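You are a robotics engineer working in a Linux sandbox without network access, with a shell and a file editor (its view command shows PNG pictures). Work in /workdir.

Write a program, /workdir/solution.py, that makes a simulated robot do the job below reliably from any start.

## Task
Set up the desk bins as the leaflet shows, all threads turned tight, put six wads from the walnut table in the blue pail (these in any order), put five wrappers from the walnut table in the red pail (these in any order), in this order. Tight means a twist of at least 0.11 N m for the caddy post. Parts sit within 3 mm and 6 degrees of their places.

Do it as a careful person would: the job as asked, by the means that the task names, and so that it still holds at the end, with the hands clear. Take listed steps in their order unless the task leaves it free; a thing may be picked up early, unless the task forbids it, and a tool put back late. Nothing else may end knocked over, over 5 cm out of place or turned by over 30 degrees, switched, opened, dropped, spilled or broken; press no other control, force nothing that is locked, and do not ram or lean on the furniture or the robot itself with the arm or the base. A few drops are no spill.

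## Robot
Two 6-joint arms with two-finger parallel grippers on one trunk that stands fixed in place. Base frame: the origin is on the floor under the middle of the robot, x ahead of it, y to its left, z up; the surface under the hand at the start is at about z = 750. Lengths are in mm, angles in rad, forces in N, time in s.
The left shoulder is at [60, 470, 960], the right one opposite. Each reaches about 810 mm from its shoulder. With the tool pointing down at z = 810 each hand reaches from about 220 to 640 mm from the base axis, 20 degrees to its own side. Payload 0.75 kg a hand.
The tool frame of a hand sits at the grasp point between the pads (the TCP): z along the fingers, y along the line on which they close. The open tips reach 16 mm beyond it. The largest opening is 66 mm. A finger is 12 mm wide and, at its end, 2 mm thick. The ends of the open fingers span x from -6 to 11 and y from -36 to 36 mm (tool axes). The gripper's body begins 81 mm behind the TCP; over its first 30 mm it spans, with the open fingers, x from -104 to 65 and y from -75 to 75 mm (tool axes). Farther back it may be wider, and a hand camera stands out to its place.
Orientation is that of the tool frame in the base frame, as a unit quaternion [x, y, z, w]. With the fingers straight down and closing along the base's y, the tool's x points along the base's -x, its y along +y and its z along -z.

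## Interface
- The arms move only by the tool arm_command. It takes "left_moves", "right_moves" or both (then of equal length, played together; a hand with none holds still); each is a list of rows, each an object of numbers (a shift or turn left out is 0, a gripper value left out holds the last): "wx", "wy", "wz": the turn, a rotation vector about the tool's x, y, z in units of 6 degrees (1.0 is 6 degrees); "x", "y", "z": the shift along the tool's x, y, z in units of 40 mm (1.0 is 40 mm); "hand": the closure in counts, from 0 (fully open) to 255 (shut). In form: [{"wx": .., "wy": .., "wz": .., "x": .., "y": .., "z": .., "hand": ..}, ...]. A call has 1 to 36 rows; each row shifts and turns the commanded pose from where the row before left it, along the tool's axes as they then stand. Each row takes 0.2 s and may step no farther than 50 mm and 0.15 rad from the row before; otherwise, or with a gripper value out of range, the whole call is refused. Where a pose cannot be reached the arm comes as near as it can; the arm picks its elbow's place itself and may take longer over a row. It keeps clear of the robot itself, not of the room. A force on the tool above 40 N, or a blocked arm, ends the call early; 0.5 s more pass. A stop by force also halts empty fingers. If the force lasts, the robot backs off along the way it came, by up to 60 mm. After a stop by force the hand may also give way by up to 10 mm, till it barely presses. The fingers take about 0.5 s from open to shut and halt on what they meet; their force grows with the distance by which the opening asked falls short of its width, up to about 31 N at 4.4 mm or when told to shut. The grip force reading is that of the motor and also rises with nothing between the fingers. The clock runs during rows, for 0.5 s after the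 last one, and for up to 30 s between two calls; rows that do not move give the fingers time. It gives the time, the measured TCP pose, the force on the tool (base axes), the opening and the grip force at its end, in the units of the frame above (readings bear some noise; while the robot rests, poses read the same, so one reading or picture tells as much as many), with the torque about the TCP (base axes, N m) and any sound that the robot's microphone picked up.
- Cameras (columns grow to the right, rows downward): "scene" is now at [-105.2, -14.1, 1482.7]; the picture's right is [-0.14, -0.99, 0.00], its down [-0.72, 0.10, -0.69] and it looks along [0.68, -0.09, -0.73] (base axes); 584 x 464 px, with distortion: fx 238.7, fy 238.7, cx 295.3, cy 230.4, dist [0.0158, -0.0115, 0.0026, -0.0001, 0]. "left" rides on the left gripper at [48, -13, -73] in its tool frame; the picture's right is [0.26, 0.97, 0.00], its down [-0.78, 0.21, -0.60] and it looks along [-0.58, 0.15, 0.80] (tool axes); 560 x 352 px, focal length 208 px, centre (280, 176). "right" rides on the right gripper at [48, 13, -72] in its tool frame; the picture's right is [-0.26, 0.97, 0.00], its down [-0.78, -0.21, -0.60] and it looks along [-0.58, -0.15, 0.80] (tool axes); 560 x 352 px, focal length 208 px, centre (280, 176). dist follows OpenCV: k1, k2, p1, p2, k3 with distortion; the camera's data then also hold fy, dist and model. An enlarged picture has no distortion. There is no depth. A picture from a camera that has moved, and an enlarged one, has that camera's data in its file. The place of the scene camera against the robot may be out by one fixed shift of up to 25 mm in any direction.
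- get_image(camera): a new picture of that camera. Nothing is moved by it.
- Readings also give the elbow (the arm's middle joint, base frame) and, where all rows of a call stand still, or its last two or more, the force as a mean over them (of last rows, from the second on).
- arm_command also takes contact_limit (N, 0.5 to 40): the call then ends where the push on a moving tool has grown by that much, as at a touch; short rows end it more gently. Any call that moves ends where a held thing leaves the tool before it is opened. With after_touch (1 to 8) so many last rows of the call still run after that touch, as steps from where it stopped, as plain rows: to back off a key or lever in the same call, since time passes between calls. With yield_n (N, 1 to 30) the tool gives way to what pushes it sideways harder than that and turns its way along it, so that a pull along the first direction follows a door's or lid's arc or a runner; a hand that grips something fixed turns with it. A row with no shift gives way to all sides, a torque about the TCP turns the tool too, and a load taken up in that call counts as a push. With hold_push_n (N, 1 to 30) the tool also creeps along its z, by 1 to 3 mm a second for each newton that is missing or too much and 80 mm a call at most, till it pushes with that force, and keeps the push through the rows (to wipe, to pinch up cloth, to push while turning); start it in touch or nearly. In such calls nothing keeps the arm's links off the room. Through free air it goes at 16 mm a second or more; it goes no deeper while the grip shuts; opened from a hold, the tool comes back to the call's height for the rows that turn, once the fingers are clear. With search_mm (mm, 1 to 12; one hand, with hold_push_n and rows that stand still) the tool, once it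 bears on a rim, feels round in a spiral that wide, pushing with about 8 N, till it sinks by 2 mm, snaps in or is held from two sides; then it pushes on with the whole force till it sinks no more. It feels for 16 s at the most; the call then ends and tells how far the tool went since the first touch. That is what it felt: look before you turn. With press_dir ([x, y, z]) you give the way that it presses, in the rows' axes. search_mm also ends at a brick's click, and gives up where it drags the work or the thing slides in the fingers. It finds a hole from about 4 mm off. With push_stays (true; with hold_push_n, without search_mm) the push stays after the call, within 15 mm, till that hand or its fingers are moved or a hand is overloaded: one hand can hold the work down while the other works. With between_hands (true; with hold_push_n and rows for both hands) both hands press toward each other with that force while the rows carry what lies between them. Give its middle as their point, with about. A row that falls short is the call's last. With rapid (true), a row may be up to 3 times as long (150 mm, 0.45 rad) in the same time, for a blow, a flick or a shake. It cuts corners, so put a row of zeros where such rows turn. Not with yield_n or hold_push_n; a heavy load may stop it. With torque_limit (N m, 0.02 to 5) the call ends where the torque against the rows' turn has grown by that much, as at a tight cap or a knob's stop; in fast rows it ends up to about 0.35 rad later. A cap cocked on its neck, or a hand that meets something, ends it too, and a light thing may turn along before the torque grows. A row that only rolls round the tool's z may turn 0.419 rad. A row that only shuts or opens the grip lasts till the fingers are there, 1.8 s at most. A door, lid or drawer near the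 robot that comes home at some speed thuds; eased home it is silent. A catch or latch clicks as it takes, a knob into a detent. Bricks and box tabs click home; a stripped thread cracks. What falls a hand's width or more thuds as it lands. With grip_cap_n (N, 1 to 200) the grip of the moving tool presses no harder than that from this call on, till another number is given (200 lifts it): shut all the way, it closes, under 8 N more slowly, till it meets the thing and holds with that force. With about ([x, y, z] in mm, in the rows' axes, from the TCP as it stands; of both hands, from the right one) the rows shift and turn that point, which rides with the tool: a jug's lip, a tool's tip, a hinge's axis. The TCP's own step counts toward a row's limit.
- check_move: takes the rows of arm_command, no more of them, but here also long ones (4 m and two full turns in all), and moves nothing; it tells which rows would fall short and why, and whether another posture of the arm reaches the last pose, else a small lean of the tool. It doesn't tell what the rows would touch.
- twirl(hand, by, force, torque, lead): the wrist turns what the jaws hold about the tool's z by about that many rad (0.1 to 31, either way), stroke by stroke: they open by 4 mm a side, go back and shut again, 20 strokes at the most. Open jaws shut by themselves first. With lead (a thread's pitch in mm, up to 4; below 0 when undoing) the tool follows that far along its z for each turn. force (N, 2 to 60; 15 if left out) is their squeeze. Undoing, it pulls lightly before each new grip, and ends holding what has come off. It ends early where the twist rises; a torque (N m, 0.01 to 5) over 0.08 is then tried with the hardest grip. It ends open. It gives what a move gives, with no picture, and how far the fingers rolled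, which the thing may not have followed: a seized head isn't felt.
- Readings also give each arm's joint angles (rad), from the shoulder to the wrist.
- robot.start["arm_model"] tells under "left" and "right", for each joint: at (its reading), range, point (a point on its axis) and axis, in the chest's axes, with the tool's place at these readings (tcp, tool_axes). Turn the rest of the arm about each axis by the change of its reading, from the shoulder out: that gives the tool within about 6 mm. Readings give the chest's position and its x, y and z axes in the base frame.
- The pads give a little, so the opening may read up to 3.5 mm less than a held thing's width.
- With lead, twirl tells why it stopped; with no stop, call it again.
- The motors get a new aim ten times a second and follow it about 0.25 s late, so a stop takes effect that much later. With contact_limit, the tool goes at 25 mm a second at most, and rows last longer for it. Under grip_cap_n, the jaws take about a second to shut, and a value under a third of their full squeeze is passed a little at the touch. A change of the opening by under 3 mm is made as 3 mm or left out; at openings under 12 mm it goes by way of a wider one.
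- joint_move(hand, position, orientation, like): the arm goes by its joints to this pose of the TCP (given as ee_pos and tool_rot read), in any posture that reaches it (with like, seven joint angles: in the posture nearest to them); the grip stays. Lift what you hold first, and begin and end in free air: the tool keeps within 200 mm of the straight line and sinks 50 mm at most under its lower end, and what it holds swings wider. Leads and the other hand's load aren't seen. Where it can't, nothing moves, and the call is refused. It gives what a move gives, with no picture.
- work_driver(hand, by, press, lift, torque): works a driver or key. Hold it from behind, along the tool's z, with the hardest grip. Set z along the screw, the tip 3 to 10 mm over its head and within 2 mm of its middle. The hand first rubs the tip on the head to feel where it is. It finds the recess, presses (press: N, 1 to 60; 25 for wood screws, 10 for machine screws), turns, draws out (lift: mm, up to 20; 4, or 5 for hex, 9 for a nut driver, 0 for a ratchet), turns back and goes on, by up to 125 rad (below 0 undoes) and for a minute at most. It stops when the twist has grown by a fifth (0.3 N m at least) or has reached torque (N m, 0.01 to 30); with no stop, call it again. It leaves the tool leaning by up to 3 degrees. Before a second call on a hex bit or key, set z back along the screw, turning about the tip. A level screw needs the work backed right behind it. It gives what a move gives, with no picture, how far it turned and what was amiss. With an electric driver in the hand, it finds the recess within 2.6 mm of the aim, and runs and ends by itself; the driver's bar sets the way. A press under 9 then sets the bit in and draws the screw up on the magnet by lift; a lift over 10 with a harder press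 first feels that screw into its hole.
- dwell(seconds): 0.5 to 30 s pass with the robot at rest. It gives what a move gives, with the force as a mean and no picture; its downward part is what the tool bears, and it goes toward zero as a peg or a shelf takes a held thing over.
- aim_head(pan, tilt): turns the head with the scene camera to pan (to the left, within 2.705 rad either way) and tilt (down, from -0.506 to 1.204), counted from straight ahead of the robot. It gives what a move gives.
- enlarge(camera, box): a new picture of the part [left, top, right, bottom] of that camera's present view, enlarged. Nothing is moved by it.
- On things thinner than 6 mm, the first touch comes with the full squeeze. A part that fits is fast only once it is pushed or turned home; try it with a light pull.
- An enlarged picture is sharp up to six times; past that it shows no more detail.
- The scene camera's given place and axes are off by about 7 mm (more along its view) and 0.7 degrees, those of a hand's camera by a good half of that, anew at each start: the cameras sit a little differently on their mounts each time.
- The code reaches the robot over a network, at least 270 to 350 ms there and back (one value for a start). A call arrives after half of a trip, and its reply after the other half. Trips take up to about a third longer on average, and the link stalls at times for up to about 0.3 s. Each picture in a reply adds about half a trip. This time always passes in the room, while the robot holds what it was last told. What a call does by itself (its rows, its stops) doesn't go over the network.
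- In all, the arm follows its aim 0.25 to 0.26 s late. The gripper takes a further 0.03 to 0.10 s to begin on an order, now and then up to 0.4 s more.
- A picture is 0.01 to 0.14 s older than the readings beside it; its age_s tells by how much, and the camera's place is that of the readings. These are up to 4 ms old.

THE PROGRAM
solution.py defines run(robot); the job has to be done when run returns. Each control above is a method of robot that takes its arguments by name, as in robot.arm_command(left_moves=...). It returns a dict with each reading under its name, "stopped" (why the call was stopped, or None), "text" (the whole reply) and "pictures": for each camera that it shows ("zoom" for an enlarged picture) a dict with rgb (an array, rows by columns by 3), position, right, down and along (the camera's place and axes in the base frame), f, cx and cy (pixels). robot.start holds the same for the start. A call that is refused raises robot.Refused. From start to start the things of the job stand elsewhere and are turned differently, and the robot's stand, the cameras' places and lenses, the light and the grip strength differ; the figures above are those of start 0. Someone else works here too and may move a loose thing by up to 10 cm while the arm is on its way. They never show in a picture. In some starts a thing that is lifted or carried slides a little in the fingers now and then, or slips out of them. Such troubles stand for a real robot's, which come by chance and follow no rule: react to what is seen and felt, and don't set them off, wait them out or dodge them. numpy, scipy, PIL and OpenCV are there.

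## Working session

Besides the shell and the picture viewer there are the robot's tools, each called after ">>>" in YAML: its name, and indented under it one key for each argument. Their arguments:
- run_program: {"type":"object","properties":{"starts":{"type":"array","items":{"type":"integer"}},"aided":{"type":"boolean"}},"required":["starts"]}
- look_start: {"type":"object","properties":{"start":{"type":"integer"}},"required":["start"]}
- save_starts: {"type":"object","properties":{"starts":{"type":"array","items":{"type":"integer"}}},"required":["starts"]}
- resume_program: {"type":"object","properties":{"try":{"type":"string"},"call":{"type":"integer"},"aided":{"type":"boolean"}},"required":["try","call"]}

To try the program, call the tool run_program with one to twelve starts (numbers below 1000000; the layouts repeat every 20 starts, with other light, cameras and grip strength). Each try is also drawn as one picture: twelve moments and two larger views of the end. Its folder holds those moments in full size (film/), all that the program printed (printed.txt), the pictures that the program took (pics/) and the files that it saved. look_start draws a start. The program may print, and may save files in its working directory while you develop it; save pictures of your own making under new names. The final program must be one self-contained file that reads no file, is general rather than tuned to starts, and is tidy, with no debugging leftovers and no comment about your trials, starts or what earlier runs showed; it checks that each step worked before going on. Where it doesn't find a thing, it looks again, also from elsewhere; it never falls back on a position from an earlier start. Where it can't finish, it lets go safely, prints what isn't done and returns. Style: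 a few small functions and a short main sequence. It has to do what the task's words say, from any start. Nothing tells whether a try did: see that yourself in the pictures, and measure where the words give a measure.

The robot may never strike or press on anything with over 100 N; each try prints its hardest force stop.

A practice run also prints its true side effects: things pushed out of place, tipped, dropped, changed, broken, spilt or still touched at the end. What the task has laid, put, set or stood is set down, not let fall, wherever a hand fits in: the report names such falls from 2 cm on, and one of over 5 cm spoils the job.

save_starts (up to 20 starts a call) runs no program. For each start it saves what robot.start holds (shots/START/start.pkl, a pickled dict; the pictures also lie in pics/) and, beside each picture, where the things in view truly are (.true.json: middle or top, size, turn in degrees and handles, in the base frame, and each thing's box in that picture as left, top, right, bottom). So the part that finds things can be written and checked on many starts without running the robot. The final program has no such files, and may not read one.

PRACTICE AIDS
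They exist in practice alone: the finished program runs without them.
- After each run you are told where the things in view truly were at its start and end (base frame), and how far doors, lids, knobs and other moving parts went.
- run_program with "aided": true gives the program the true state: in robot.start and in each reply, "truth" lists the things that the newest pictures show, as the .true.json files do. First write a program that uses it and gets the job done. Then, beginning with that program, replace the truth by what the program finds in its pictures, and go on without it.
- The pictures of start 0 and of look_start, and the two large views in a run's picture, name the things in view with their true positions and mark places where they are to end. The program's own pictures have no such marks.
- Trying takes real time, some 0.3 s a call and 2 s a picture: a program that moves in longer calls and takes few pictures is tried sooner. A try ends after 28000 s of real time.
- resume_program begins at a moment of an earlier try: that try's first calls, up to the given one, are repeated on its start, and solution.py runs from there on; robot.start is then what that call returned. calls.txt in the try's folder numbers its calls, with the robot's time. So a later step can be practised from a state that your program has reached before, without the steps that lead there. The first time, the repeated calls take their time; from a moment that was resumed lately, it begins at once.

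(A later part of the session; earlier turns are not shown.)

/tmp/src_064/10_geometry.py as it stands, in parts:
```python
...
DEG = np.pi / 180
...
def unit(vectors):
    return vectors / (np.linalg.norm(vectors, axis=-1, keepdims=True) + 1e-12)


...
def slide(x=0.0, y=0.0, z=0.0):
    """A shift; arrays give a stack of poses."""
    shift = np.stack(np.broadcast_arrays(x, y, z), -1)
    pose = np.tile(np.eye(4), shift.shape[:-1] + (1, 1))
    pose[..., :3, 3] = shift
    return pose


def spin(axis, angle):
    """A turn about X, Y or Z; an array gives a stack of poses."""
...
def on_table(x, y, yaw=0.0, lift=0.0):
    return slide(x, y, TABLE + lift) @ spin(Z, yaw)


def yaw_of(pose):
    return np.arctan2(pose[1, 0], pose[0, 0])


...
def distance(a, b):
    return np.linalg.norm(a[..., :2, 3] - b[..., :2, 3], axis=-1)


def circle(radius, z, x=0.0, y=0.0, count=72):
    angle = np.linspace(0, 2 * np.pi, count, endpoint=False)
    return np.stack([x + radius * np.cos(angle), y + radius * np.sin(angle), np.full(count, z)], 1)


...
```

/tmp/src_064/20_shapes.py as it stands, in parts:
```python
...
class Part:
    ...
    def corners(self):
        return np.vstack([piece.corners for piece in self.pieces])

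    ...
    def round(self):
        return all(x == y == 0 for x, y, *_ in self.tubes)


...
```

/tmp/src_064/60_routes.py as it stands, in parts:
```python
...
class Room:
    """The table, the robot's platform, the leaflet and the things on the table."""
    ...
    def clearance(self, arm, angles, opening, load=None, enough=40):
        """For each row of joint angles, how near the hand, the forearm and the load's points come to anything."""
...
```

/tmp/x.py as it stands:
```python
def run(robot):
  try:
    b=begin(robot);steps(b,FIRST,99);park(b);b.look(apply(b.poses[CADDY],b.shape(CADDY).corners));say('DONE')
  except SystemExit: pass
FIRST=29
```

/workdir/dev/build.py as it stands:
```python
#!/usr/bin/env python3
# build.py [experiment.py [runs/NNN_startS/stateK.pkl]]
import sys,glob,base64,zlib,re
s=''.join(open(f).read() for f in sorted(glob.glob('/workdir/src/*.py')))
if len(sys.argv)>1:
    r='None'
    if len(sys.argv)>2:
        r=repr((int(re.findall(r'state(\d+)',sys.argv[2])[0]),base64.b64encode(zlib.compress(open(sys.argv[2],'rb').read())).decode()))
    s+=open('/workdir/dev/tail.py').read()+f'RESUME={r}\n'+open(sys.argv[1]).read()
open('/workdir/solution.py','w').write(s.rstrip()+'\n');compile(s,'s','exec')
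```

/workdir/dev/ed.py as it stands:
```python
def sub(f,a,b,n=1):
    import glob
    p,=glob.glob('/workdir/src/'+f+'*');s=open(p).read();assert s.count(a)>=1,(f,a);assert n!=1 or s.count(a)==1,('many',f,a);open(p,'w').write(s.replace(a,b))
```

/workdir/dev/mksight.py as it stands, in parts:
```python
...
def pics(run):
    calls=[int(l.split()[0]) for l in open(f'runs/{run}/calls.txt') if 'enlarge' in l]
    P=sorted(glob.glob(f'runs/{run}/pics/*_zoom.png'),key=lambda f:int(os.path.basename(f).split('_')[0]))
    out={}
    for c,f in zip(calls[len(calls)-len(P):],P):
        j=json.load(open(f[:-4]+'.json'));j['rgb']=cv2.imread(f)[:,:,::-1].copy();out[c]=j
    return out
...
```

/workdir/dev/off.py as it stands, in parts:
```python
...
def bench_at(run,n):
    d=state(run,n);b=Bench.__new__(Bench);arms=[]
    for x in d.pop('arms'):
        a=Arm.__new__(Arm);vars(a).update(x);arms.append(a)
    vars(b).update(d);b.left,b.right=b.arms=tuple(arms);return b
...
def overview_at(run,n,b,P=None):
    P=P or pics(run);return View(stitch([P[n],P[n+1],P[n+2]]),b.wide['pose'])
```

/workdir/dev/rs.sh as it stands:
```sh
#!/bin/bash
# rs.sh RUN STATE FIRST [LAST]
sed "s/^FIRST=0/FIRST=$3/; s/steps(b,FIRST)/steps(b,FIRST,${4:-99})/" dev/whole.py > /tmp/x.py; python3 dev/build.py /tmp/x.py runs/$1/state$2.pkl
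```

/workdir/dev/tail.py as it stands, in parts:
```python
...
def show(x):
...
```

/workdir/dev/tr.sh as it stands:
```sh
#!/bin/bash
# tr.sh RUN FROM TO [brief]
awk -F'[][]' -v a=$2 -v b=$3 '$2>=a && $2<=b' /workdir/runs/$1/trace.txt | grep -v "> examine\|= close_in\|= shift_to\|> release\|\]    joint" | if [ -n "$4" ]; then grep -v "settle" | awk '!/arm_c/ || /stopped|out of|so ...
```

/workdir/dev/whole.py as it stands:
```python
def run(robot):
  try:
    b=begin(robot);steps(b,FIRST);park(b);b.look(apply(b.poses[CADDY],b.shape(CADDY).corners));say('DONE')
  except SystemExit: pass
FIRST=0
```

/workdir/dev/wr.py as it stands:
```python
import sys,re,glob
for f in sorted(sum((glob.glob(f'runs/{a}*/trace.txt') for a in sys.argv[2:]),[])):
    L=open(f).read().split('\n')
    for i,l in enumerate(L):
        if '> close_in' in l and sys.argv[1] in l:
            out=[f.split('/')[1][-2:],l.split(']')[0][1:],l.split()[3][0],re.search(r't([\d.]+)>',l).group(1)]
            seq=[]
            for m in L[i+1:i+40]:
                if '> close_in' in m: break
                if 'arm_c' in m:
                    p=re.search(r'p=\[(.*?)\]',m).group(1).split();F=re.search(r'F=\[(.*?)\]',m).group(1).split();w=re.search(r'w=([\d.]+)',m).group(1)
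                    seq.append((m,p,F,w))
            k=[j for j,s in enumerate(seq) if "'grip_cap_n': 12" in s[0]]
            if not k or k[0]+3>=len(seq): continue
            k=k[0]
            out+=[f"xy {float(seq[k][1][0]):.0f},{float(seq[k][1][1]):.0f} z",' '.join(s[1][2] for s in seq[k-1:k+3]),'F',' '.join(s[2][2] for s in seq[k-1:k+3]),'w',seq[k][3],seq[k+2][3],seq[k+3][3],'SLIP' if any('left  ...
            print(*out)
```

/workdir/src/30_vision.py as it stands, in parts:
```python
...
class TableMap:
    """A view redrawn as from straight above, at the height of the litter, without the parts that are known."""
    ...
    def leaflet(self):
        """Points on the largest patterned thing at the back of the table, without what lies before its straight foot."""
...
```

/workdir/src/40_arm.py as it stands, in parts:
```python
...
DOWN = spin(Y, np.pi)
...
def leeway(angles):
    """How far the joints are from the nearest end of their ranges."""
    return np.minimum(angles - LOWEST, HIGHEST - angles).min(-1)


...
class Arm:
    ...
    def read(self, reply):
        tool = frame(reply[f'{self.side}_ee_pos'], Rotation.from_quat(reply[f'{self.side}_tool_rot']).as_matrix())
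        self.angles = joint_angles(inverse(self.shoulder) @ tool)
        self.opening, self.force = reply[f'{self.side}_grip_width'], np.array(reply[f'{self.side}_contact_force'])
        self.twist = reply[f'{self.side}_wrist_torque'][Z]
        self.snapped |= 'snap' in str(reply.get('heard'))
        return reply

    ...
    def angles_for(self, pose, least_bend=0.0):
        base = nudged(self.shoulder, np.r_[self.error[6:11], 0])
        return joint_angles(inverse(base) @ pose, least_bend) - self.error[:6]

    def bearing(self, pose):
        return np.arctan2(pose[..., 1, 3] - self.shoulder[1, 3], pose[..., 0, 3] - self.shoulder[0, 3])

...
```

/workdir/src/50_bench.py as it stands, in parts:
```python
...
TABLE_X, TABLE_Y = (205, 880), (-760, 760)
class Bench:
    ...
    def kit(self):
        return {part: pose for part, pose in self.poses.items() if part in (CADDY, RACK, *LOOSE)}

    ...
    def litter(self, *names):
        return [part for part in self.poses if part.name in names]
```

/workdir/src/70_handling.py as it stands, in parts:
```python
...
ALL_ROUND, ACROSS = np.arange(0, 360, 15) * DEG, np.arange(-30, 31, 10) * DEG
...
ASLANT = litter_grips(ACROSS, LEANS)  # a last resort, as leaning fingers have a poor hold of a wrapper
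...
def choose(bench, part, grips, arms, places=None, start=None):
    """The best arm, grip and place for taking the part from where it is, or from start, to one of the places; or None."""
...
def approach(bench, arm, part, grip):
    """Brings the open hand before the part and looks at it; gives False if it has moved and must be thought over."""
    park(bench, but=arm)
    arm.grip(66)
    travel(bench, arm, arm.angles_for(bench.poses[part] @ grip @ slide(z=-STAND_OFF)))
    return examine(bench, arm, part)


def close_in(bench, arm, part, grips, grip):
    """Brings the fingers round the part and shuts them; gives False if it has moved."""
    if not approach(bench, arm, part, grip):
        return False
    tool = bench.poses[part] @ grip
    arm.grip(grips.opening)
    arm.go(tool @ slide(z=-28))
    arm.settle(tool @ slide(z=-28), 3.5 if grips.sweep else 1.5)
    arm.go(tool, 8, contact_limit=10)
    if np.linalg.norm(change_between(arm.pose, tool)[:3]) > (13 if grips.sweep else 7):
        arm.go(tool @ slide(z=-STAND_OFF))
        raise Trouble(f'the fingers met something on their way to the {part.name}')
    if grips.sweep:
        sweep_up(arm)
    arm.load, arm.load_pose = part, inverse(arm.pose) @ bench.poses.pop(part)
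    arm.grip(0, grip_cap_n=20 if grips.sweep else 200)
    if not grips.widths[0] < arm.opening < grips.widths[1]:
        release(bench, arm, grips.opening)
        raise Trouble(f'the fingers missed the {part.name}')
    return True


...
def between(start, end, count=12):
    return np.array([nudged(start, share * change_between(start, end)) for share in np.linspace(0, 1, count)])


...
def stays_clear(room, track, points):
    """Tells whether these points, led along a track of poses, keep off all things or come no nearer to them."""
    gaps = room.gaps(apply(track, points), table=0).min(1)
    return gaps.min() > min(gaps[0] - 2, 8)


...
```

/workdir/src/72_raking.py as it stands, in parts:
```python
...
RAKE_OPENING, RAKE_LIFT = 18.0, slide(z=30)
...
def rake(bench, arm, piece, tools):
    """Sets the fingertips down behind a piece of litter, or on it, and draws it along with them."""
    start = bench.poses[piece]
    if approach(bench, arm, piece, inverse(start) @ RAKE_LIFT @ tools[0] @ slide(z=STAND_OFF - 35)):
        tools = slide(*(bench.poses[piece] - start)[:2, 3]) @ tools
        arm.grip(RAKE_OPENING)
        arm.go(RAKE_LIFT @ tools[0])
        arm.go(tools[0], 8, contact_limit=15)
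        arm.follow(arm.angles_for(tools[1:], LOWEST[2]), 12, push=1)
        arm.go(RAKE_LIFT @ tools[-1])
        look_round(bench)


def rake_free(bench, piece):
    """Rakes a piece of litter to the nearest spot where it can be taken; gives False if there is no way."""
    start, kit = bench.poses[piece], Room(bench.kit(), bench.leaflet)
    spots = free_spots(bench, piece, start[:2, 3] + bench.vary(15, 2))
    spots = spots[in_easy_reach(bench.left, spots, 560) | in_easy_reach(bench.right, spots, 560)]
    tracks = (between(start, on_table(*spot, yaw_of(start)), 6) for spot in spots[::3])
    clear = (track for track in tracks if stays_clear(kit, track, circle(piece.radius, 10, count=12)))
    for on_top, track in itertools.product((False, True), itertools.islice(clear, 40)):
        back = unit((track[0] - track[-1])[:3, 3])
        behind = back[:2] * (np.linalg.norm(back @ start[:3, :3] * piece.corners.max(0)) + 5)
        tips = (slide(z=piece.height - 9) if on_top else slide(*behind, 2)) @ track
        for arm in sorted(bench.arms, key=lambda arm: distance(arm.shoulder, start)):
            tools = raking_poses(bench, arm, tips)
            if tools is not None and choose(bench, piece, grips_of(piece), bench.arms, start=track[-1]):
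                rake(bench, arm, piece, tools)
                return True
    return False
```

```bash
cd /workdir && grep -n "rake\|close_in\|trouble\|STEP\|examine" runs/068*/trace.txt | cut -c1-170 | tail -30; W=200 dev/tr.sh 068_start58 1150 1300 | tail -42; python3 dev/wr.py wrapper 066 | tail -30
```

```text
43:[1044] > rake right wrapper a(6, 4, 4)
46:[1046] > examine right wrapper
47:[1047] = examine right wrapper -> True 0.1s
56:[1058] > rake right wrapper a(6, 4, 4)
59:[1060] > examine right wrapper
60:[1061] = examine right wrapper -> True 0.0s
69:[1072] ## trouble bin_piece wrapper red pail : the wrapper could not be taken
70:[1072] checkpoint trouble 1072
73:[1076] > rake right wrapper a(6, 4, 4)
76:[1078] > examine right wrapper
77:[1079] = examine right wrapper -> True 0.0s
86:[1090] > rake right wrapper a(6, 4, 4)
89:[1092] > examine right wrapper
90:[1093] = examine right wrapper -> True 0.1s
99:[1104] > rake right wrapper a(6, 4, 4)
102:[1106] > examine right wrapper
103:[1107] = examine right wrapper -> True 0.0s
112:[1118] > rake right wrapper a(6, 4, 4)
115:[1120] > examine right wrapper
116:[1121] = examine right wrapper -> True 0.0s
125:[1132] > rake right wrapper a(6, 4, 4)
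128:[1134] > examine right wrapper
129:[1135] = examine right wrapper -> True 0.1s
138:[1146] ## trouble bin_piece wrapper red pail : the wrapper could not be taken
139:[1146] checkpoint trouble 1146
142:[1150] > close_in right wrapper . <[ 0.   0.  18.1] y-20.0 t30.0>
145:[1152] > examine right wrapper
146:[1153] = examine right wrapper -> True 0.1s
161:[1164] = close_in right wrapper . <[ 0.   0.  18.1] y-20.0 t30.0> -> True 0.1s
173:[1172] STEP check for stray wrappers
[1150] fit caddy <[343.6 3.4 750. ] y-89.4 t0.0> d [-0.1 -0.1 0. 0. -0. -0.1] share 0.67 TRUE [345, 4, 765] y-90 t0
[1150] > close_in right wrapper . <[ 0. 0. 18.1] y-20.0 t30.0>
[1151] arm_c r n=1 p=[ 280.3 -519.6 1077.9] F=[ 0.2 -0.1 1.2] w=65.9 T=-0.02 t=1985.4
[1152] arm_c r n=16 p=[ 650.7 -251. 833.3] F=[-7.4 -2. 1.9] w=65.9 T=0.05 t=1989.4
[1153] = examine right wrapper -> True 0.1s
[1154] arm_c r n=4 p=[ 671.7 -239.6 796.9] F=[-10.2 -1.1 1.5] w=65.9 T=-0.01 t=1991.7
[1154] settle [-0.8 0.3 -1.1 0.1 0.2 -0.1] -> [-0.8 0.3 -1.1 0.1 0.2 -0.1] 0
[1154] trim [0.0, 0.0] obs [0.92, -0.29]
[1155] arm_c r n=4 {'contact_limit': 10} p=[ 673.2 -226.9 779.1] F=[-0.1 -0.9 1.1] w=65.9 T=0.08 t=1993.7
[1156] arm_c r n=1 p=[ 673. -226.9 776.3] F=[-1.1 -0.5 1.6] w=65.9 T=0.09 t=1994.7
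[1157] arm_c r n=1 p=[ 673.4 -226.8 776.1] F=[0.7 0. 1.2] w=65.9 T=0.03 t=1995.8
[1158] arm_c r n=1 p=[ 673.2 -226.8 775.8] F=[0.4 0.1 1.7] w=65.9 T=0.03 t=1996.9 right hand out of reach, approached as far as the arm can: row 1 (row 1: joint 2 at its end (1 is at the shoulder); sh
[1159] arm_c r n=1 p=[ 672.6 -226.9 772.4] F=[2.9 1.3 1.4] w=65.9 T=0.05 t=1997.9
[1160] arm_c r n=1 p=[ 672.1 -227.1 770.1] F=[-0.8 -2.3 2.1] w=65.9 T=0.1 t=1999.0
[1161] arm_c r n=1 p=[ 672.5 -227.4 769.8] F=[ 3.3 -2. 10.2] w=65.9 T=0.35 t=2000.1
[1162] arm_c r n=1 {'grip_cap_n': 12} p=[ 671.1 -224.4 769.8] F=[-6. -0.7 5.9] w=37.1 T=0.05 t=2004.1
[1162] weigh [0.0, 0.0] -> [0.28, -2.13]
[1163] arm_c r n=1 p=[ 675.4 -223.8 771.1] F=[2.1 0.3 0.3] w=37.1 T=0.08 t=2005.7
[1164] arm_c r n=1 {'grip_cap_n': 20} p=[ 675.3 -223.8 771. ] F=[0.9 0.7 0.4] w=36.8 T=0.03 t=2006.8
[1165] arm_c r n=4 p=[ 677.5 -223.1 779.2] F=[12. 3.2 -3.6] w=36.8 T=-0.04 t=2008.5
[1165] > put_in_pail right red pail
[1165] > way_into right red pail 46.80
[1165] = way_into right red pail 46.80 -> (<[358.4 -76.5 882. ] y-127.2 t0.0>,.) 0.2s
[1166] arm_c r n=34 p=[364.1 -73.1 931.3] F=[0.6 0.9 1.6] w=36.5 T=-0.01 t=2016.5
[1168] fit caddy <[343.7 3.2 750. ] y-89.3 t0.0> d [ 0.1 -0.1 0. -0. -0. 0.1] share 0.67 TRUE [345, 4, 765] y-90 t0
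[1169] arm_c r n=9 p=[363. -71.9 856.4] F=[-2.4 -3.3 0.2] w=36.5 T=0.0 t=2020.8
[1170] arm_c r n=1 p=[363.5 -71.5 856.1] F=[-1.6 -2.6 0.5] w=47.7 T=0.01 t=2022.1
[1171] arm_c r n=6 p=[363.9 -73.3 918.1] F=[-0.5 -0.4 -3.5] w=47.7 T=-0.01 t=2024.1
[1172] arm_c r n=1 p=[364.8 -72.9 920.9] F=[ 0.1 1.3 -2.3] w=65.6 T=0.01 t=2025.4
[1172] checkpoint put wrapper 5 in the red pail 1172
[1172] STEP check for stray wrappers
[1172] > seek wrapper red pail a(1, 4, 4)
[1173] arm_c r n=15 p=[ 290.5 -522.6 1085.3] F=[ 2.6 -1.1 1.1] w=65.6 T=-0.01 t=2029.3
[1178] fit caddy <[343.7 3.4 750. ] y-89.4 t0.0> d [-0. 0.2 0. 0. -0. -0.1] share 0.64 TRUE [345, 4, 765] y-90 t0
[1178] > look_down_on <[520. 0. 750.] y0.0 t0.0>
[1179] arm_c l n=28 p=[481. -0.8 977.5] F=[-6.6 7.2 -2.2] w=65.9 T=-0.01 t=2039.8
[1180] = seek wrapper red pail a(1, 4, 4) -> False 1.0s
[1180] checkpoint check for stray wrappers 1180
[1181] arm_c l n=28 p=[ 283.1 520.7 1080.5] F=[3.7 1.3 1.4] w=65.9 T=0.0 t=2046.8
[1183] ## DONE
61 856 r 0.0 xy 326,-335 z 765.9 765.7 765.8 765.8 F 12.9 13.1 3.6 -0.1 w 39.1 37.6 37.6 
61 875 r 0.0 xy 532,-339 z 765.8 765.6 765.7 765.8 F 10.1 5.5 8.3 4.3 w 41.4 38.2 38.2 
61 894 l 0.0 xy 508,248 z 766.7 766.5 766.9 767. F 6.3 8.7 -0.8 0.4 w 36.8 36.3 36.3 
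61 913 l 0.0 xy 578,292 z 766.4 766.5 766.5 766.5 F 5.7 8. 2.4 0.2 w 35.5 33.4 33.4 
61 941 l 0.0 xy 502,369 z 766.4 766. 766.1 766.1 F 9.1 11.8 2.5 0.3 w 35.3 34.9 34.9 SLIP
61 993 l 0.0 xy 342,343 z 766.6 766.1 766.1 766.1 F 10.9 12.9 5.2 3.3 w 36.3 35.9 35.9 SLIP
61 1061 l 0.0 xy 586,317 z 766.6 766.3 766.3 766.6 F 6.4 10.1 1.3 -0.7 w 39.9 39.3 39.3 
64 82 r 0.0 xy 293,-216 z 765.7 765.5 765.5 765.8 F 9.6 11.6 1.4 1.9 w 38.9 38.4 38.2 
64 96 r 0.0 xy 398,-119 z 765.6 765.5 765.6 768.4 F 7.8 10. 0.8 6.9 w 40.3 37.4 21.2 
64 136 r 0.0 xy 398,-109 z 765.7 765.5 766.5 766.8 F 6.7 11.7 -0.9 -1. w 39.6 39.3 39.3 
64 187 l 0.0 xy 309,136 z 767.6 767.2 767.2 767.2 F 6.5 3.6 2.7 2.1 w 36.0 35.8 35.8 
64 224 r 0.0 xy 354,-250 z 765.7 765.8 765.8 765.9 F 8.1 9.2 2.2 -0.7 w 38.5 38.2 38.2 
64 822 r 0.0 xy 337,-512 z 765.8 765.6 765.7 765.8 F 7.8 12.6 3.3 0.2 w 40.0 39.4 39.3 
64 840 r 0.0 xy 331,-432 z 765.6 765.5 765.5 765.9 F 9.8 8.9 6.6 7.5 w 37.4 36.0 36.0 
64 858 r 0.0 xy 416,-547 z 765.9 765.5 765.7 765.8 F 10.8 14.7 1.6 -0.3 w 38.7 38.4 38.4 
64 874 l 0.0 xy 423,251 z 767.1 767.2 767.3 767.4 F 7.3 8.8 1.7 -0.6 w 36.1 35.9 35.9 
64 893 l 0.0 xy 593,310 z 767. 766.9 767.1 767.2 F 10.2 10.4 -1.3 -0.4 w 35.5 33.5 33.5 
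65 94 r 0.0 xy 304,-3 z 766.3 766.4 766.4 766.4 F 7.6 5.8 4.5 3.8 w 39.2 39.2 39.2 
65 843 r 0.0 xy 320,-402 z 766.2 766.1 766.3 766.3 F 17.4 20. 0.5 1.6 w 64.4 39.2 39.2 
65 863 l 0.0 xy 367,333 z 765.9 765.9 765.9 766.2 F 9.6 12.9 1.8 -1.3 w 35.5 33.7 33.7 
65 881 l 0.0 xy 462,365 z 765.9 765.8 765.9 766. F 7. 15.2 0.7 -0.6 w 36.3 35.9 35.9 
65 911 l 0.0 xy 570,262 z 766.2 765.8 765.8 766.3 F 6.4 10.1 1.3 0.3 w 38.5 38.1 38.1 
65 959 r 0.0 xy 566,-309 z 766.4 766.5 766.5 766.5 F 6.6 5.3 5.3 4.3 w 37.4 37.0 37.0 
66 97 r 0.0 xy 384,-85 z 766.9 766.7 767.5 767.6 F 7.6 7.2 0.4 -0.5 w 39.8 39.3 39.3 
66 113 l 0.0 xy 350,122 z 766.9 766.8 768.4 768.7 F 5.6 10.8 -1.8 -0.8 w 36.0 35.7 35.7 
66 746 r 0.0 xy 318,-429 z 766.4 766.3 766.3 766.4 F 17.5 20.6 5.9 -0.4 w 61.9 36.9 36.7 
66 765 r 0.0 xy 375,-356 z 766.5 766.3 766.3 766.4 F 9.4 11.7 5.1 3. w 39.6 39.3 39.3 SLIP
66 781 r 0.0 xy 539,-317 z 766.4 766.1 766.4 766.6 F 6.3 9.1 -0.6 -1. w 38.8 38.2 38.2 
66 798 l 0.0 xy 442,322 z 766.1 766.1 766.3 766.4 F 9.8 11.1 7.1 2.1 w 36.6 36.0 36.0 
66 818 l 0.0 xy 461,239 z 766.4 766.2 766.4 766.4 F 7.2 8.3 -0.7 0.5 w 36.7 34.3 34.3 
```

```bash
cd /workdir && cat dev/off.py | head -60; cat dev/pic.py | head -40; W=560 dev/pic.py 068_start58:1153,1152,1148 066_start58:1001 2; grep -n "wrapper" runs/066_start58/printed.txt | head
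```

```text
exec(open('/workdir/dev/mksight.py').read().split("if __name__")[0])
np.set_printoptions(precision=2)
def state(run,n): return Up(open(f'runs/{run}/state{n}.pkl','rb')).load()
def refit_inputs(run,n,P=None):
    V,guess,a,k=pickle.load(open(f'runs/{run}/fit{n:04d}.pkl','rb'));P=P or pics(run);views=[]
    for pose,f,c,h in V:
        j=max((q for q in P if q<=n and abs(P[q]['f']-f)<1e-6 and abs(P[q]['cx']-.5-c[0])<1e-6));v=View(P[j],pose);v.hidden=cv2.imdecode(h,0);views.append(v)
    return views,guess,a,k
def bench_at(run,n):
    d=state(run,n);b=Bench.__new__(Bench);arms=[]
    for x in d.pop('arms'):
        a=Arm.__new__(Arm);vars(a).update(x);arms.append(a)
    vars(b).update(d);b.left,b.right=b.arms=tuple(arms);return b
def hand_view(arm,pic,opening=66):
    arm.opening=opening;arm.angles=joint_angles(inverse(arm.shoulder)@camera_pose(pic)@inverse(arm.given_mount))
    return arm.hide(View(pic,arm.pose@nudged(arm.mount,arm.error[11:])))
def overview_at(run,n,b,P=None):
    P=P or pics(run);return View(stitch([P[n],P[n+1],P[n+2]]),b.wide['pose'])
#!/usr/bin/env python3
# pic.py RUN:CALL ... [cols]  -> /tmp/m.png of the enlarged pictures (or fit overlays with f prefix) of these calls
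import sys,glob,cv2,numpy as np,os
ims=[];cols=3;W=int(os.environ.get('W',480))
for a in sys.argv[1:]:
    if ':' not in a: cols=int(a);continue
    run,cs=a.split(':')
    for c in cs.split(','):
        if c[0]=='f':
            L=[cv2.imread(f) for f in sorted(glob.glob(f'/workdir/runs/{run}/fit{int(c[1:]):04d}_*.jpg'))]
        else:
            calls=[int(l.split()[0]) for l in open(f'/workdir/runs/{run}/calls.txt') if 'enlarge' in l]
            P=sorted(glob.glob(f'/workdir/runs/{run}/pics/*_zoom.png'),key=lambda f:int(os.path.basename(f).split('_')[0]))
            calls=calls[len(calls)-len(P):]
            L=[(255*(cv2.imread(P[calls.index(int(c))])/255.)**.75).astype(np.uint8)]
        for im in L:
            im=cv2.resize(im,(W,int(W*im.shape[0]/im.shape[1])),interpolation=cv2.INTER_AREA);cv2.putText(im,c,(4,16),0,.55,(0,255,0),2);ims.append(im)
h=max(i.shape[0] for i in ims);cols=min(cols,len(ims));M=np.zeros((-(-len(ims)//cols)*h,cols*W,3),np.uint8)
for k,i in enumerate(ims): M[k//cols*h:k//cols*h+i.shape[0],k%cols*W:k%cols*W+W]=i
if os.path.exists('/tmp/m.png'): os.remove('/tmp/m.png')
cv2.imwrite('/tmp/m.png',M)
1:[1014] trouble bin_piece wrapper red pail : the wrapper has slipped out of the fingers
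2:[1056] trouble bin_piece wrapper red pail : no further wrapper is to be had
3:[1098] trouble bin_piece wrapper red pail : no further wrapper is to be had
4:[1140] trouble bin_piece wrapper red pail : no further wrapper is to be had
5:[1182] trouble bin_piece wrapper red pail : no further wrapper is to be had
6:[1224] trouble bin_piece wrapper red pail : no further wrapper is to be had
7:[1266] trouble bin_piece wrapper red pail : no further wrapper is to be had
8:[1308] trouble bin_piece wrapper red pail : no further wrapper is to be had
9:[1350] trouble bin_piece wrapper red pail : no further wrapper is to be had
10:[1392] trouble bin_piece wrapper red pail : no further wrapper is to be hadTraceback (most recent call last):
  File "/workdir/dev/pic.py", line 15, in <module>
    L=[(255*(cv2.imread(P[calls.index(int(c))])/255.)**.75).astype(np.uint8)]
                          ~~~~~~~~~~~^^^^^^^^
ValueError: 1152 is not in list
```

```bash
cd /workdir && W=560 dev/pic.py 068_start58:1153,1148 066_start58:1001 2; head -20 dev/mksight.py
```

```text
exec(open('/workdir/dev/lib.py').read())
import json,os
exec(open('/workdir/dev/tail.py').read().replace("open('trace.txt','w')","open('/dev/null','w')"));fit=_fit
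def pics(run):
    calls=[int(l.split()[0]) for l in open(f'runs/{run}/calls.txt') if 'enlarge' in l]
    P=sorted(glob.glob(f'runs/{run}/pics/*_zoom.png'),key=lambda f:int(os.path.basename(f).split('_')[0]))
    out={}
    for c,f in zip(calls[len(calls)-len(P):],P):
        j=json.load(open(f[:-4]+'.json'));j['rgb']=cv2.imread(f)[:,:,::-1].copy();out[c]=j
    return out
if __name__=='__main__':
  D=[]
  for run,st in (('023_start0',198),('023_start4',322),('023_start2',50),('015_start0',49),('013_start4',None),('012_start7',None)):
    fs=glob.glob(f'runs/{run}/state*.pkl')
    if not fs: continue
    d=Up(open(f'runs/{run}/state{st}.pkl' if st else fs[0],'rb')).load();P=pics(run)
    for x in d['arms']:
        x.pop('wide');x.pop('robot');L=[]
        for ang,seen,true in x['sightings']:
            cam=x['shoulder']@joint_frames(ang)[-1]@x['given_mount']
```

View /tmp/m.png

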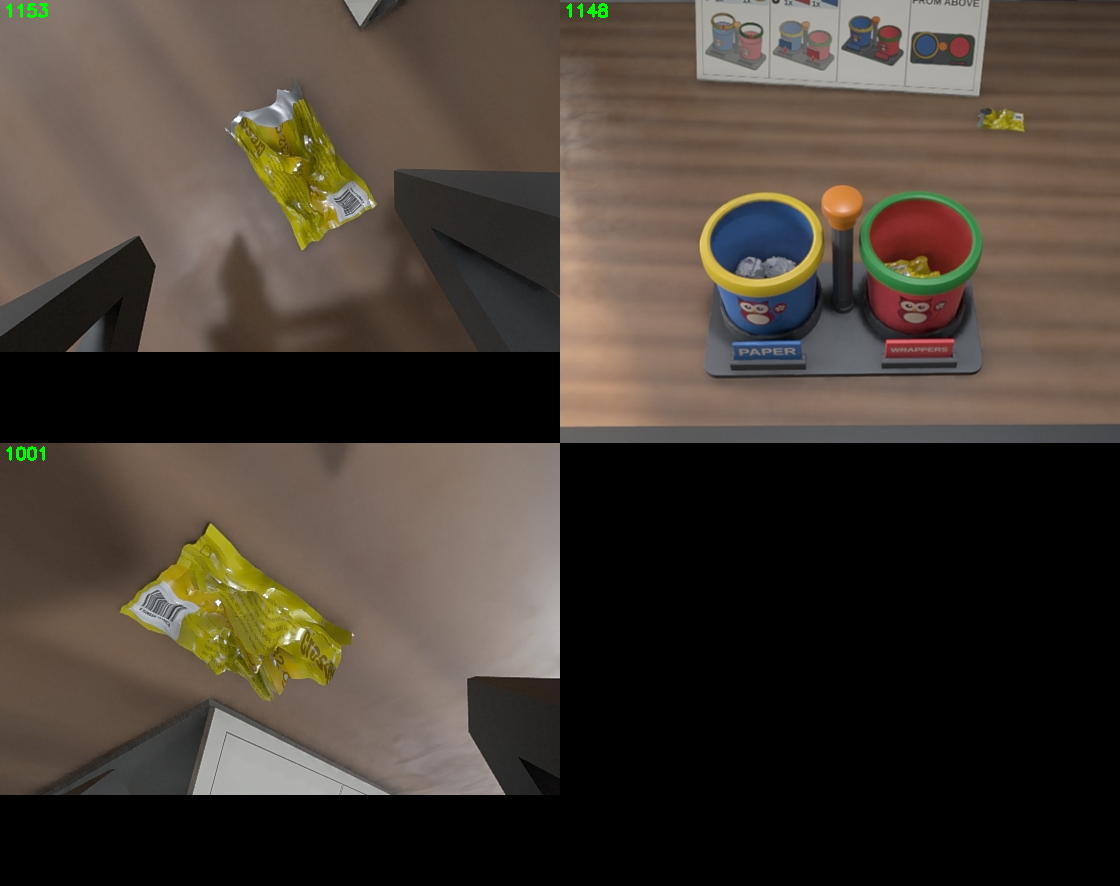

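```bash
cd /workdir && cat dev/ed.py && python3 - <<'E'
exec(open('dev/ed.py').read())
sub('72','''Sets the fingertips down behind a piece of litter, or on it, and draws''','''Sets the fingertips down behind a piece of litter and draws''')
sub('72','''    tracks = (between(start, on_table(*spot, yaw_of(start)), 6) for spot in spots[::3])
    clear = (track for track in tracks if stays_clear(kit, track, circle(piece.radius, 10, count=12)))
    for on_top, track in itertools.product((False, True), itertools.islice(clear, 40)):
''','''    ways = spots - start[:2, 3]
    kinds = np.c_[np.arctan2(*ways.T[::-1]) // (8 * DEG), np.linalg.norm(ways, axis=1) // 50]
    tracks = (between(start, on_table(*spot, yaw_of(start)), 6) for spot in spots[np.sort(np.unique(kinds, axis=0, return_index=True)[1])])
    for track in itertools.islice((track for track in tracks if stays_clear(kit, track, circle(piece.radius, 10, count=12))), 60):
''')
sub('72','''        tips = (slide(z=piece.height - 9) if on_top else slide(*behind, 2)) @ track
''','')
sub('72','raking_poses(bench, arm, tips)','raking_poses(bench, arm, slide(*behind, 2) @ track)')
E
cat > /tmp/t1.py <<'E'
exec(open('/workdir/dev/off.py').read())
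run='066_start58';P=pics(run)
b=bench_at(run,997)
ks=[k for k in P if k<997 and k+1 in P and k+2 in P and P[k]['f']==P[k+1]['f'] or 0]
print(ks[-5:]);print({p.name:show(q) for p,q in b.poses.items()}, b.leaflet)
ov=[k for k in P if 1014<k<1024];print(ov)
v=overview_at(run,ov[0],b,P)
b.map=TableMap(v,TABLE_X,TABLE_Y,b.kit(),whole_table=True)
piece=b.litter('wrapper')[0]
def rake(bench,arm,piece,tools): print('rake',arm.side,[show(t) for t in tools])
_rp=raking_poses
def raking_poses(bench,arm,track):
    r=_rp(bench,arm,track);print(arm.side,track[0,:2,3],track[-1,:2,3],r is not None);return r
import time;t=time.time();print(rake_free(b,piece),time.time()-t)
E
python3 /tmp/t1.py | tail -80
```

```text
def sub(f,a,b,n=1):
    import glob
    p,=glob.glob('/workdir/src/'+f+'*');s=open(p).read();assert s.count(a)>=1,(f,a);assert n!=1 or s.count(a)==1,('many',f,a);open(p,'w').write(s.replace(a,b))
left [ 701.8  -190.14] [ 543.76 -320.42] False
right [ 703.09 -203.93] [ 503.05 -250.2 ] False
left [ 703.09 -203.93] [ 503.05 -250.2 ] False
right [ 691.09 -175.66] [ 617.05 -368.93] False
left [ 691.09 -175.66] [ 617.05 -368.93] False
right [ 697.23 -181.25] [ 581.19 -353.52] False
left [ 697.23 -181.25] [ 581.19 -353.52] False
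right [ 702.77 -194.63] [ 523.73 -303.91] False
left [ 702.77 -194.63] [ 523.73 -303.91] False
right [ 693.8  -177.68] [ 598.76 -370.95] False
left [ 693.8  -177.68] [ 598.76 -370.95] False
right [ 703.12 -198.66] [ 503.08 -286.93] False
left [ 703.12 -198.66] [ 503.08 -286.93] False
right [ 703.12 -202.76] [ 461.08 -270.03] False
left [ 703.12 -202.76] [ 461.08 -270.03] False
right [ 691.65 -176.03] [ 596.61 -411.3 ] False
left [ 691.65 -176.03] [ 596.61 -411.3 ] False
right [ 702.84 -195.11] [ 481.8  -325.39] False
left [ 702.84 -195.11] [ 481.8  -325.39] False
right [ 703.15 -200.57] [ 461.11 -288.84] False
left [ 703.15 -200.57] [ 461.11 -288.84] False
right [ 703.02 -207.33] [ 439.98 -232.6 ] False
left [ 703.02 -207.33] [ 439.98 -232.6 ] False
right [ 703.04 -209.35] [ 419.   -213.62] False
left [ 703.04 -209.35] [ 419.   -213.62] False
right [ 702.88 -195.45] [ 439.84 -346.72] False
left [ 702.88 -195.45] [ 439.84 -346.72] False
right [ 703.15 -200.07] [ 419.11 -309.34] False
left [ 703.15 -200.07] [ 419.11 -309.34] False
right [ 703.04 -209.38] [ 398.   -213.65] False
left [ 703.04 -209.38] [ 398.   -213.65] False
right [ 703.02 -207.66] [ 397.98 -232.93] False
left [ 703.02 -207.66] [ 397.98 -232.93] False
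right [ 687.02 -173.54] [ 612.98 -471.81] False
left [ 687.02 -173.54] [ 612.98 -471.81] False
right [ 703.09 -204.2 ] [ 398.05 -271.48] False
left [ 703.09 -204.2 ] [ 398.05 -271.48] False
right [ 689.24 -174.58] [ 594.2  -472.85] False
left [ 689.24 -174.58] [ 594.2  -472.85] False
right [ 703.03 -206.4 ] [ 355.99 -252.67] False
left [ 703.03 -206.4 ] [ 355.99 -252.67] False
right [ 703.14 -199.7 ] [ 377.1  -329.97] False
left [ 703.14 -199.7 ] [ 377.1  -329.97] False
right [ 688.02 -173.98] [ 592.99 -514.25] False
left [ 688.02 -173.98] [ 592.99 -514.25] False
right [ 703.11 -203.35] [ 356.07 -291.62] False
left [ 703.11 -203.35] [ 356.07 -291.62] False
right [ 703.04 -209.44] [ 335.   -213.71] False
left [ 703.04 -209.44] [ 335.   -213.71] False
right [ 685.57 -173.  ] [ 611.53 -534.27] False
left [ 685.57 -173.  ] [ 611.53 -534.27] False
right [ 702.92 -195.87] [ 355.88 -389.14] False
left [ 702.92 -195.87] [ 355.88 -389.14] False
right [ 703.13 -202.68] [ 314.09 -311.95] False
left [ 703.13 -202.68] [ 314.09 -311.95] False
right [ 690.41 -175.23] [ 553.37 -557.5 ] False
left [ 690.41 -175.23] [ 553.37 -557.5 ] False
right [ 691.9 -176.2] [ 533.86 -558.47] False
left [ 691.9 -176.2] [ 533.86 -558.47] False
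right [ 686.61 -173.38] [ 591.57 -576.65] False
left [ 686.61 -173.38] [ 591.57 -576.65] False
right [ 689.65 -244.95] [552.61 170.78] False
left [ 689.65 -244.95] [552.61 170.78] False
right [ 687.65 -245.88] [571.61 190.85] False
left [ 687.65 -245.88] [571.61 190.85] False
right [ 690.8  -175.47] [ 532.76 -599.74] False
left [ 690.8  -175.47] [ 532.76 -599.74] False
right [ 691.93 -243.61] [512.89 193.12] False
left [ 691.93 -243.61] [512.89 193.12] False
right [ 686.88 -246.18] [570.84 232.55] False
left [ 686.88 -246.18] [570.84 232.55] False
right [ 689.66 -244.94] [531.62 233.79] False
left [ 689.66 -244.94] [531.62 233.79] False
right [ 693.75 -242.27] [472.71 215.46] False
left [ 693.75 -242.27] [472.71 215.46] False
right [ 685.08 -246.77] [590.05 252.96] False
left [ 685.08 -246.77] [590.05 252.96] False
right [ 696.25 -239.96] [433.21 196.77] False
left [ 696.25 -239.96] [433.21 196.77] False
False 2.8940467834472656
```

```bash
cd /workdir && python3 /tmp/t1.py | head -12; cat >> /tmp/t1.py <<'E'
print('-----')
arm=b.right
for a,e in (((691,-175.7),(617,-369)),((703,-200),(503,-287)),((687,-173.5),(613,-472))):
    track=between(on_table(*a,0,2),on_table(*e,0,2),6)
    lean = np.interp(distance(track, arm.shoulder), (570, 690, 740), (0, 32 * DEG, 52 * DEG))
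    tips = slide(*track[:, :3, 3].T) @ spin(Z, arm.bearing(track)) @ DOWN @ spin(Y, -lean)
    tools = tips @ spin(Z, ALL_ROUND[:, None]) @ slide(z=-16)
    angles = arm.angles_for(np.stack([tools, RAKE_LIFT @ tools @ slide(z=-35)], 2))
    free = leeway(angles).min((1, 2)) * (abs(np.diff(angles, axis=1)).max((1, 2, 3)) < 0.8)
    gaps = Room(b.kit(), b.leaflet).clearance(arm, angles, RAKE_OPENING, enough=10).reshape(len(tools), -1).min(1)
    askew = abs(tools[:, 0, :3, Y] @ unit((track[-1] - track[0])[:3, 3])) + 2 * abs(tools[:, 0, Z, Y])
    print(lean/DEG);print(free);print(gaps);print(askew)
E
python3 /tmp/t1.py | sed -n '/-----/,$p'
```

```text
[]
{'rack': '<[ 445.72 -480.42  750.  ] y-76.3 t0.0>', 'caddy': '<[343.51   3.41 750.  ] y-89.3 t0.0>', 'green ring': '<[358.53 -76.41 866.  ] y-89.3 t0.0>', 'yellow ring': '<[356.49  83.58 866.  ] y-89.3 t0.0>', 'knob': '<[357.51   3.59 906.  ] y-89.3 t0.0>', 'red pail': '<[358.53 -76.41 758.  ] y-89.3 t0.0>', 'red sign': '<[284.03 -77.36 758.  ] y-89.3 t0.0>', 'blue sign': '<[281.99  82.63 758.  ] y-89.3 t0.0>', 'post': '<[357.51   3.59 766.  ] y-89.3 t0.0>', 'blue pail': '<[356.49  83.58 758.  ] y-89.3 t0.0>', 'wrapper': '<[ 678.04 -209.73  750.  ] y91.2 t0.0>'} [[ 912.2    -0.84]
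 [ 878.5   246.5 ]
 [ 860.5   246.5 ]
 [ 830.7   242.66]
 [ 808.    239.  ]
 [ 764.5   231.5 ]
 [ 757.    230.  ]
 [ 751.    227.  ]
 [ 748.    224.  ]
 [ 743.5   215.  ]
 [ 740.11  195.49]
-----
[34.5  25.9  18.49 11.49  4.96  0.  ]
[ 0.07  0.07  0.07  0.07  0.07  0.07  0.07  0.07  0.07  0.07  0.07  0.07 -0.11  0.07  0.07  0.07  0.07  0.07  0.07  0.07  0.07  0.07  0.07  0.07]
[-15.2  -16.11 -18.59  -7.4    4.34   0.32  -7.53  -5.33  -6.52  -9.93  -1.78  -9.41  -3.14  -0.75  -2.74  -9.29  -3.14 -10.14  -6.58  -5.17  -7.54   0.01 -10.35 -12.38]
[0.7  1.12 1.46 1.71 1.84 1.85 1.73 1.49 1.15 0.87 0.87 0.81 0.7  1.12 1.46 1.71 1.84 1.85 1.73 1.49 1.15 0.87 0.87 0.81]
[34.95 22.34 10.71  0.    0.    0.  ]
[ 0.06  0.06  0.06  0.06  0.06  0.06  0.06  0.06  0.06  0.06  0.06  0.06 -0.11  0.06  0.06  0.06  0.06  0.06  0.06  0.06  0.06  0.06  0.06  0.06]
[-16.03 -17.66 -12.15  -5.11  -5.68  -9.59  -7.12  -9.6  -11.81  -6.7  -11.55  -5.24  -3.29  -5.57 -11.71  -7.48 -13.34  -9.09  -7.54  -9.56  -4.94  -3.78 -10.3  -18.14]
[0.01 0.52 0.99 1.4  1.71 1.9  1.97 1.9  1.7  1.38 0.97 0.5  0.01 0.52 0.99 1.4  1.71 1.9  1.97 1.9  1.7  1.38 0.97 0.5 ]
[33.43 23.04 14.16  6.48  0.19  0.  ]
[ 0.07  0.07  0.07  0.07  0.07  0.07  0.07  0.07  0.07  0.07  0.07  0.07 -0.11  0.07  0.07  0.07  0.07  0.07  0.07  0.07  0.07  0.07  0.07  0.07]
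[-15.59 -14.57 -15.25  -9.91   4.55   1.9   -5.76  -3.99  -5.68  -9.85  -0.05  -7.25  -2.11   1.32  -0.63  -7.19  -2.54  -7.54  -6.77  -3.16  -5.82   0.05 -12.27 -12.63]
[0.77 1.17 1.49 1.7  1.8  1.77 1.63 1.37 1.02 0.95 0.96 0.9  0.77 1.17 1.49 1.7  1.8  1.77 1.63 1.37 1.02 0.95 0.96 0.9 ]
```

```bash
cd /workdir && python3 - <<'E'
exec(open('dev/ed.py').read())
sub('72','''    for track in itertools.islice((track for track in tracks if stays_clear(kit, track, circle(piece.radius, 10, count=12))), 60):
''','''    clear = (track for track in tracks if stays_clear(kit, track, circle(piece.radius, 10, count=12)))
    for off_centre, track in itertools.product((0, -24, 24), itertools.islice(clear, 50)):
''')
sub('72','''        behind = back[:2] * (np.linalg.norm(back @ start[:3, :3] * piece.corners.max(0)) + 5)
''','''        behind = back * (np.linalg.norm(back @ start[:3, :3] * piece.corners.max(0)) + 5) + np.cross(back, [0, 0, off_centre])
''')
sub('72','slide(*behind, 2) @ track','slide(*behind[:2], 2) @ track')
sub('70','''    if not approach(bench, arm, part, grip):
        return False
    tool = bench.poses[part] @ grip
''','''    if not approach(bench, arm, part, grip) or leeway(arm.angles_for(bench.poses[part] @ grip)) < 0:
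        return False
    tool = bench.poses[part] @ grip
''')
E
cat > /tmp/t1.py <<'E'
exec(open('/workdir/dev/off.py').read())
run='066_start58';P=pics(run)
b=bench_at(run,997)
ov=[k for k in P if 1014<k<1024];print(ov)
v=overview_at(run,ov[0],b,P)
b.map=TableMap(v,TABLE_X,TABLE_Y,b.kit(),whole_table=True)
print(b.leaflet.round().tolist())
b.leaflet=cv2.convexHull(np.vstack([[[880,-100],[880,100],[930,0]], b.map.leaflet()]).astype(np.float32))[:, 0]
print(b.leaflet.round().tolist())
piece=b.litter('wrapper')[0]
def rake(bench,arm,piece,tools): print('rake',arm.side,[show(t) for t in tools])
import time
for d in (0,5,10):
  b.poses[piece]=on_table(678+d,-209.7,91*DEG)
  t=time.time();print(rake_free(b,piece),time.time()-t); c=choose(b,piece,ASLANT,b.arms);print(c and show(c[1]))
E
python3 /tmp/t1.py
```

```text
[1017, 1018, 1019, 1020, 1021, 1022, 1023]
[[912.0, -1.0], [878.0, 246.0], [860.0, 246.0], [831.0, 243.0], [808.0, 239.0], [764.0, 232.0], [757.0, 230.0], [751.0, 227.0], [748.0, 224.0], [744.0, 215.0], [740.0, 195.0], [725.0, 36.0], [720.0, -24.0], [707.0, -168.0], [706.0, -184.0], [706.0, -188.0], [708.0, -192.0], [710.0, -196.0], [715.0, -200.0], [720.0, -204.0], [724.0, -205.0], [872.0, -232.0], [878.0, -232.0], [878.0, -232.0]]
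[[930.0, 0.0], [878.0, 246.0], [862.0, 246.0], [810.0, 239.0], [764.0, 232.0], [758.0, 230.0], [754.0, 228.0], [748.0, 222.0], [745.0, 218.0], [744.0, 215.0], [742.0, 206.0], [739.0, 178.0], [738.0, 162.0], [726.0, 38.0], [706.0, -164.0], [700.0, -228.0], [700.0, -234.0], [704.0, -234.0], [878.0, -232.0]]
False 6.949109792709351
None
False 6.622828483581543
None
False 6.69083046913147
None
```

```bash
cd /workdir && sed -i '/^b.leaflet=cv2/d; /^print(b.leaflet/d' /tmp/t1.py && python3 /tmp/t1.py
```

```text
[1017, 1018, 1019, 1020, 1021, 1022, 1023]
rake right ['<[ 676.73 -174.28  765.41] y-119.8 t33.1>', '<[ 655.35 -195.16  766.54] y-122.8 t24.6>', '<[ 634.02 -216.07  767.33] y-125.1 t16.6>', '<[ 612.79 -237.01  767.82] y-126.9 t8.6>', '<[ 591.63 -258.01  768.  ] y-128.3 t0.7>', '<[ 568.6 -279.8  768. ] y-129.5 t0.0>']
True 2.5489583015441895
<[-5.   0.  19.9] y150.0 t40.0>
rake right ['<[ 700.69 -235.86  765.53] y165.7 t32.3>', '<[ 674.  -236.2  766.5] y168.3 t25.0>', '<[ 647.36 -236.47  767.23] y170.4 t17.9>', '<[ 620.76 -236.66  767.72] y172.2 t10.8>', '<[ 594.17 -236.79  767.97] y173.5 t3.7>', '<[ 566.72 -237.23  768.  ] y174.7 t0.0>']
True 4.375322103500366
<[-5.    0.   18.91] y150.0 t50.0>
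rake right ['<[ 705.25 -236.02  765.24] y165.0 t34.1>', '<[ 677.73 -236.3   766.38] y168.0 t26.0>', '<[ 650.15 -236.56  767.16] y170.2 t18.6>', '<[ 622.61 -236.73  767.69] y172.0 t11.2>', '<[ 595.09 -236.84  767.96] y173.5 t3.9>', '<[ 566.69 -237.26  768.  ] y174.7 t0.0>']
True 4.482309818267822
None
```

```bash
cd /workdir && dev/rs.sh 066_start58 997 29; grep -n "yellow ring" runs/066_start65/trace.txt | head -20 | cut -c1-220
```

```text
164:[134]   fit yellow ring <[673.9 638.4 750. ] y-0.0 t0.0> d [ 6.7  5.6  0.   0.   0.  -0. ] share 0.62 TRUE [669, 641, 758] y74 t0
290:[223]   fit yellow ring <[674.  638.4 750. ] y-0.0 t0.0> d [ 6.9  5.6  0.   0.   0.  -0. ] share 0.62 TRUE [669, 641, 758] y74 t0
307:[240]   fit yellow ring <[667.6 634.1 750. ] y0.0 t0.0> d [ 0.8  0.6  0.   0.  -0.   0. ] share 0.32 TRUE [669, 641, 758] y74 t0
439:[350]   fit yellow ring <[668.4 636.3 750. ] y0.0 t0.0> d [ 1.6  1.8  0.   0.  -0.   0. ] share 0.24 TRUE [669, 641, 758] y74 t0
484:[380]   fit yellow ring <[668.8 637.  750. ] y0.0 t0.0> d [ 1.5  2.8 -0.   0.  -0.   0. ] share 0.35 TRUE [669, 641, 758] y74 t0
535:[416]   fit yellow ring <[667.5 635.8 750. ] y0.0 t0.0> d [ 0.7  0.8  0.   0.  -0.   0. ] share 0.32 TRUE [669, 641, 758] y74 t0
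579:[450]   fit yellow ring <[668.6 636.6 750. ] y0.0 t0.0> d [ 1.5  2.4  0.   0.  -0.   0. ] share 0.31 TRUE [669, 641, 758] y74 t0
669:[496] STEP lay the yellow ring on
670:[496] > pick_for yellow ring . left a(12, 4, 4)
671:[496] ! pick_for the yellow ring is not to be seen
672:[496] ## trouble mount yellow ring . : the yellow ring is not to be seen
676:[501]   fit yellow ring <[669. 637. 750.] y0.0 t0.0> d [ 1.6  2.6 -0.   0.  -0.   0. ] share 0.37 TRUE [669, 641, 758] y74 t0
677:[501] > pick_for yellow ring . left a(12, 4, 4)
678:[501] ! pick_for the yellow ring is not to be seen
679:[501] ## trouble mount yellow ring . : the yellow ring is not to be seen
683:[505] > pick_for yellow ring . left a(12, 4, 4)
684:[505] > close_in left yellow ring . <[ -0.  -57.6  20.8] y180.0 t20.0>
687:[507] > examine left yellow ring
688:[508]   fit yellow ring <[672.7 640.6 750. ] y-0.0 t0.0> d [-1.   0.2 -0.   0.   0.  -0. ] share 0.93 TRUE [669, 641, 758] y74 t0
689:[508] = examine left yellow ring -> True 0.0s
```

>>> resume_program:
  try: "066_start58"
  call: 997
  aided: true

```text
start 58: the program ran to its end; ended at 1844 s after 73 calls; force stops 0; side effects: none; picture: runs/069_start58/film.png
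truly, at the start (base frame, mm): bin caddy middle [560.0, -64.0, 765.0], turned -92.0 degrees; blue pail middle [631.0, 233.0, 810.0], turned 83.0 degrees; blue sign middle [445.0, -480.0, 779.0], turned -77.0 degrees; red pail middle [595.0, -305.0, 810.0], turned -90.0 degrees; red sign middle [411.0, -488.0, 779.0], turned -77.0 degrees; caddy post middle [479.0, -472.0, 834.0], turned 103.0 degrees; carrying knob middle [519.0, 252.0, 767.0], turned -67.0 degrees; yellow pail ring middle [620.0, 456.0, 758.0], turned 49.0 degrees; green pail ring middle [597.0, -489.0, 758.0], turned -82.0 degrees; wad middle [426.0, 99.0, 763.0], turned -164.0 degrees; wad middle [433.0, -66.0, 763.0], turned 93.0 degrees; wad middle [362.0, 340.0, 762.0], turned 39.0 degrees; wad middle [283.0, -421.0, 762.0], turned -67.0 degrees; wad middle [298.0, 70.0, 761.0], turned 0.0 degrees; wad middle [481.0, -327.0, 763.0], turned 105.0 degrees; wrapper middle [512.0, 158.0, 760.0], turned 11.0 degrees
truly, at the end (base frame, mm): bin caddy middle [345.0, 4.0, 765.0], turned -90.0 degrees; blue pail middle [358.0, 86.0, 818.0], turned -92.0 degrees; blue sign middle [283.0, 83.0, 779.0], turned -89.0 degrees; red pail middle [358.0, -74.0, 818.0], turned -89.0 degrees; red sign middle [285.0, -75.0, 779.0], turned -90.0 degrees; caddy post middle [359.0, 4.0, 842.0], turned -16.0 degrees; carrying knob middle [359.0, 4.0, 923.0], turned -96.0 degrees; yellow pail ring middle [358.0, 86.0, 874.0], turned -12.0 degrees; green pail ring middle [358.0, -74.0, 874.0], turned 13.0 degrees; wad middle [390.0, 74.0, 778.0], turned -111.0 degrees; wad middle [384.0, 110.0, 787.0], turned -39.0 degrees; wrapper middle [347.0, -76.0, 771.0], turned -87.0 degrees; red pail top [358.0, -74.0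, 762.0], turned -89.0 degrees; wrapper middle [390.0, -67.0, 774.0], turned -80.0 degrees; wrapper middle [374.0, -91.0, 792.0], turned -92.0 degrees; wrapper middle [365.0, -71.0, 783.0], turned 102.0 degrees
[1046] trouble bin_piece wrapper red pail : the wrapper could not be taken
[1070] DONE
```

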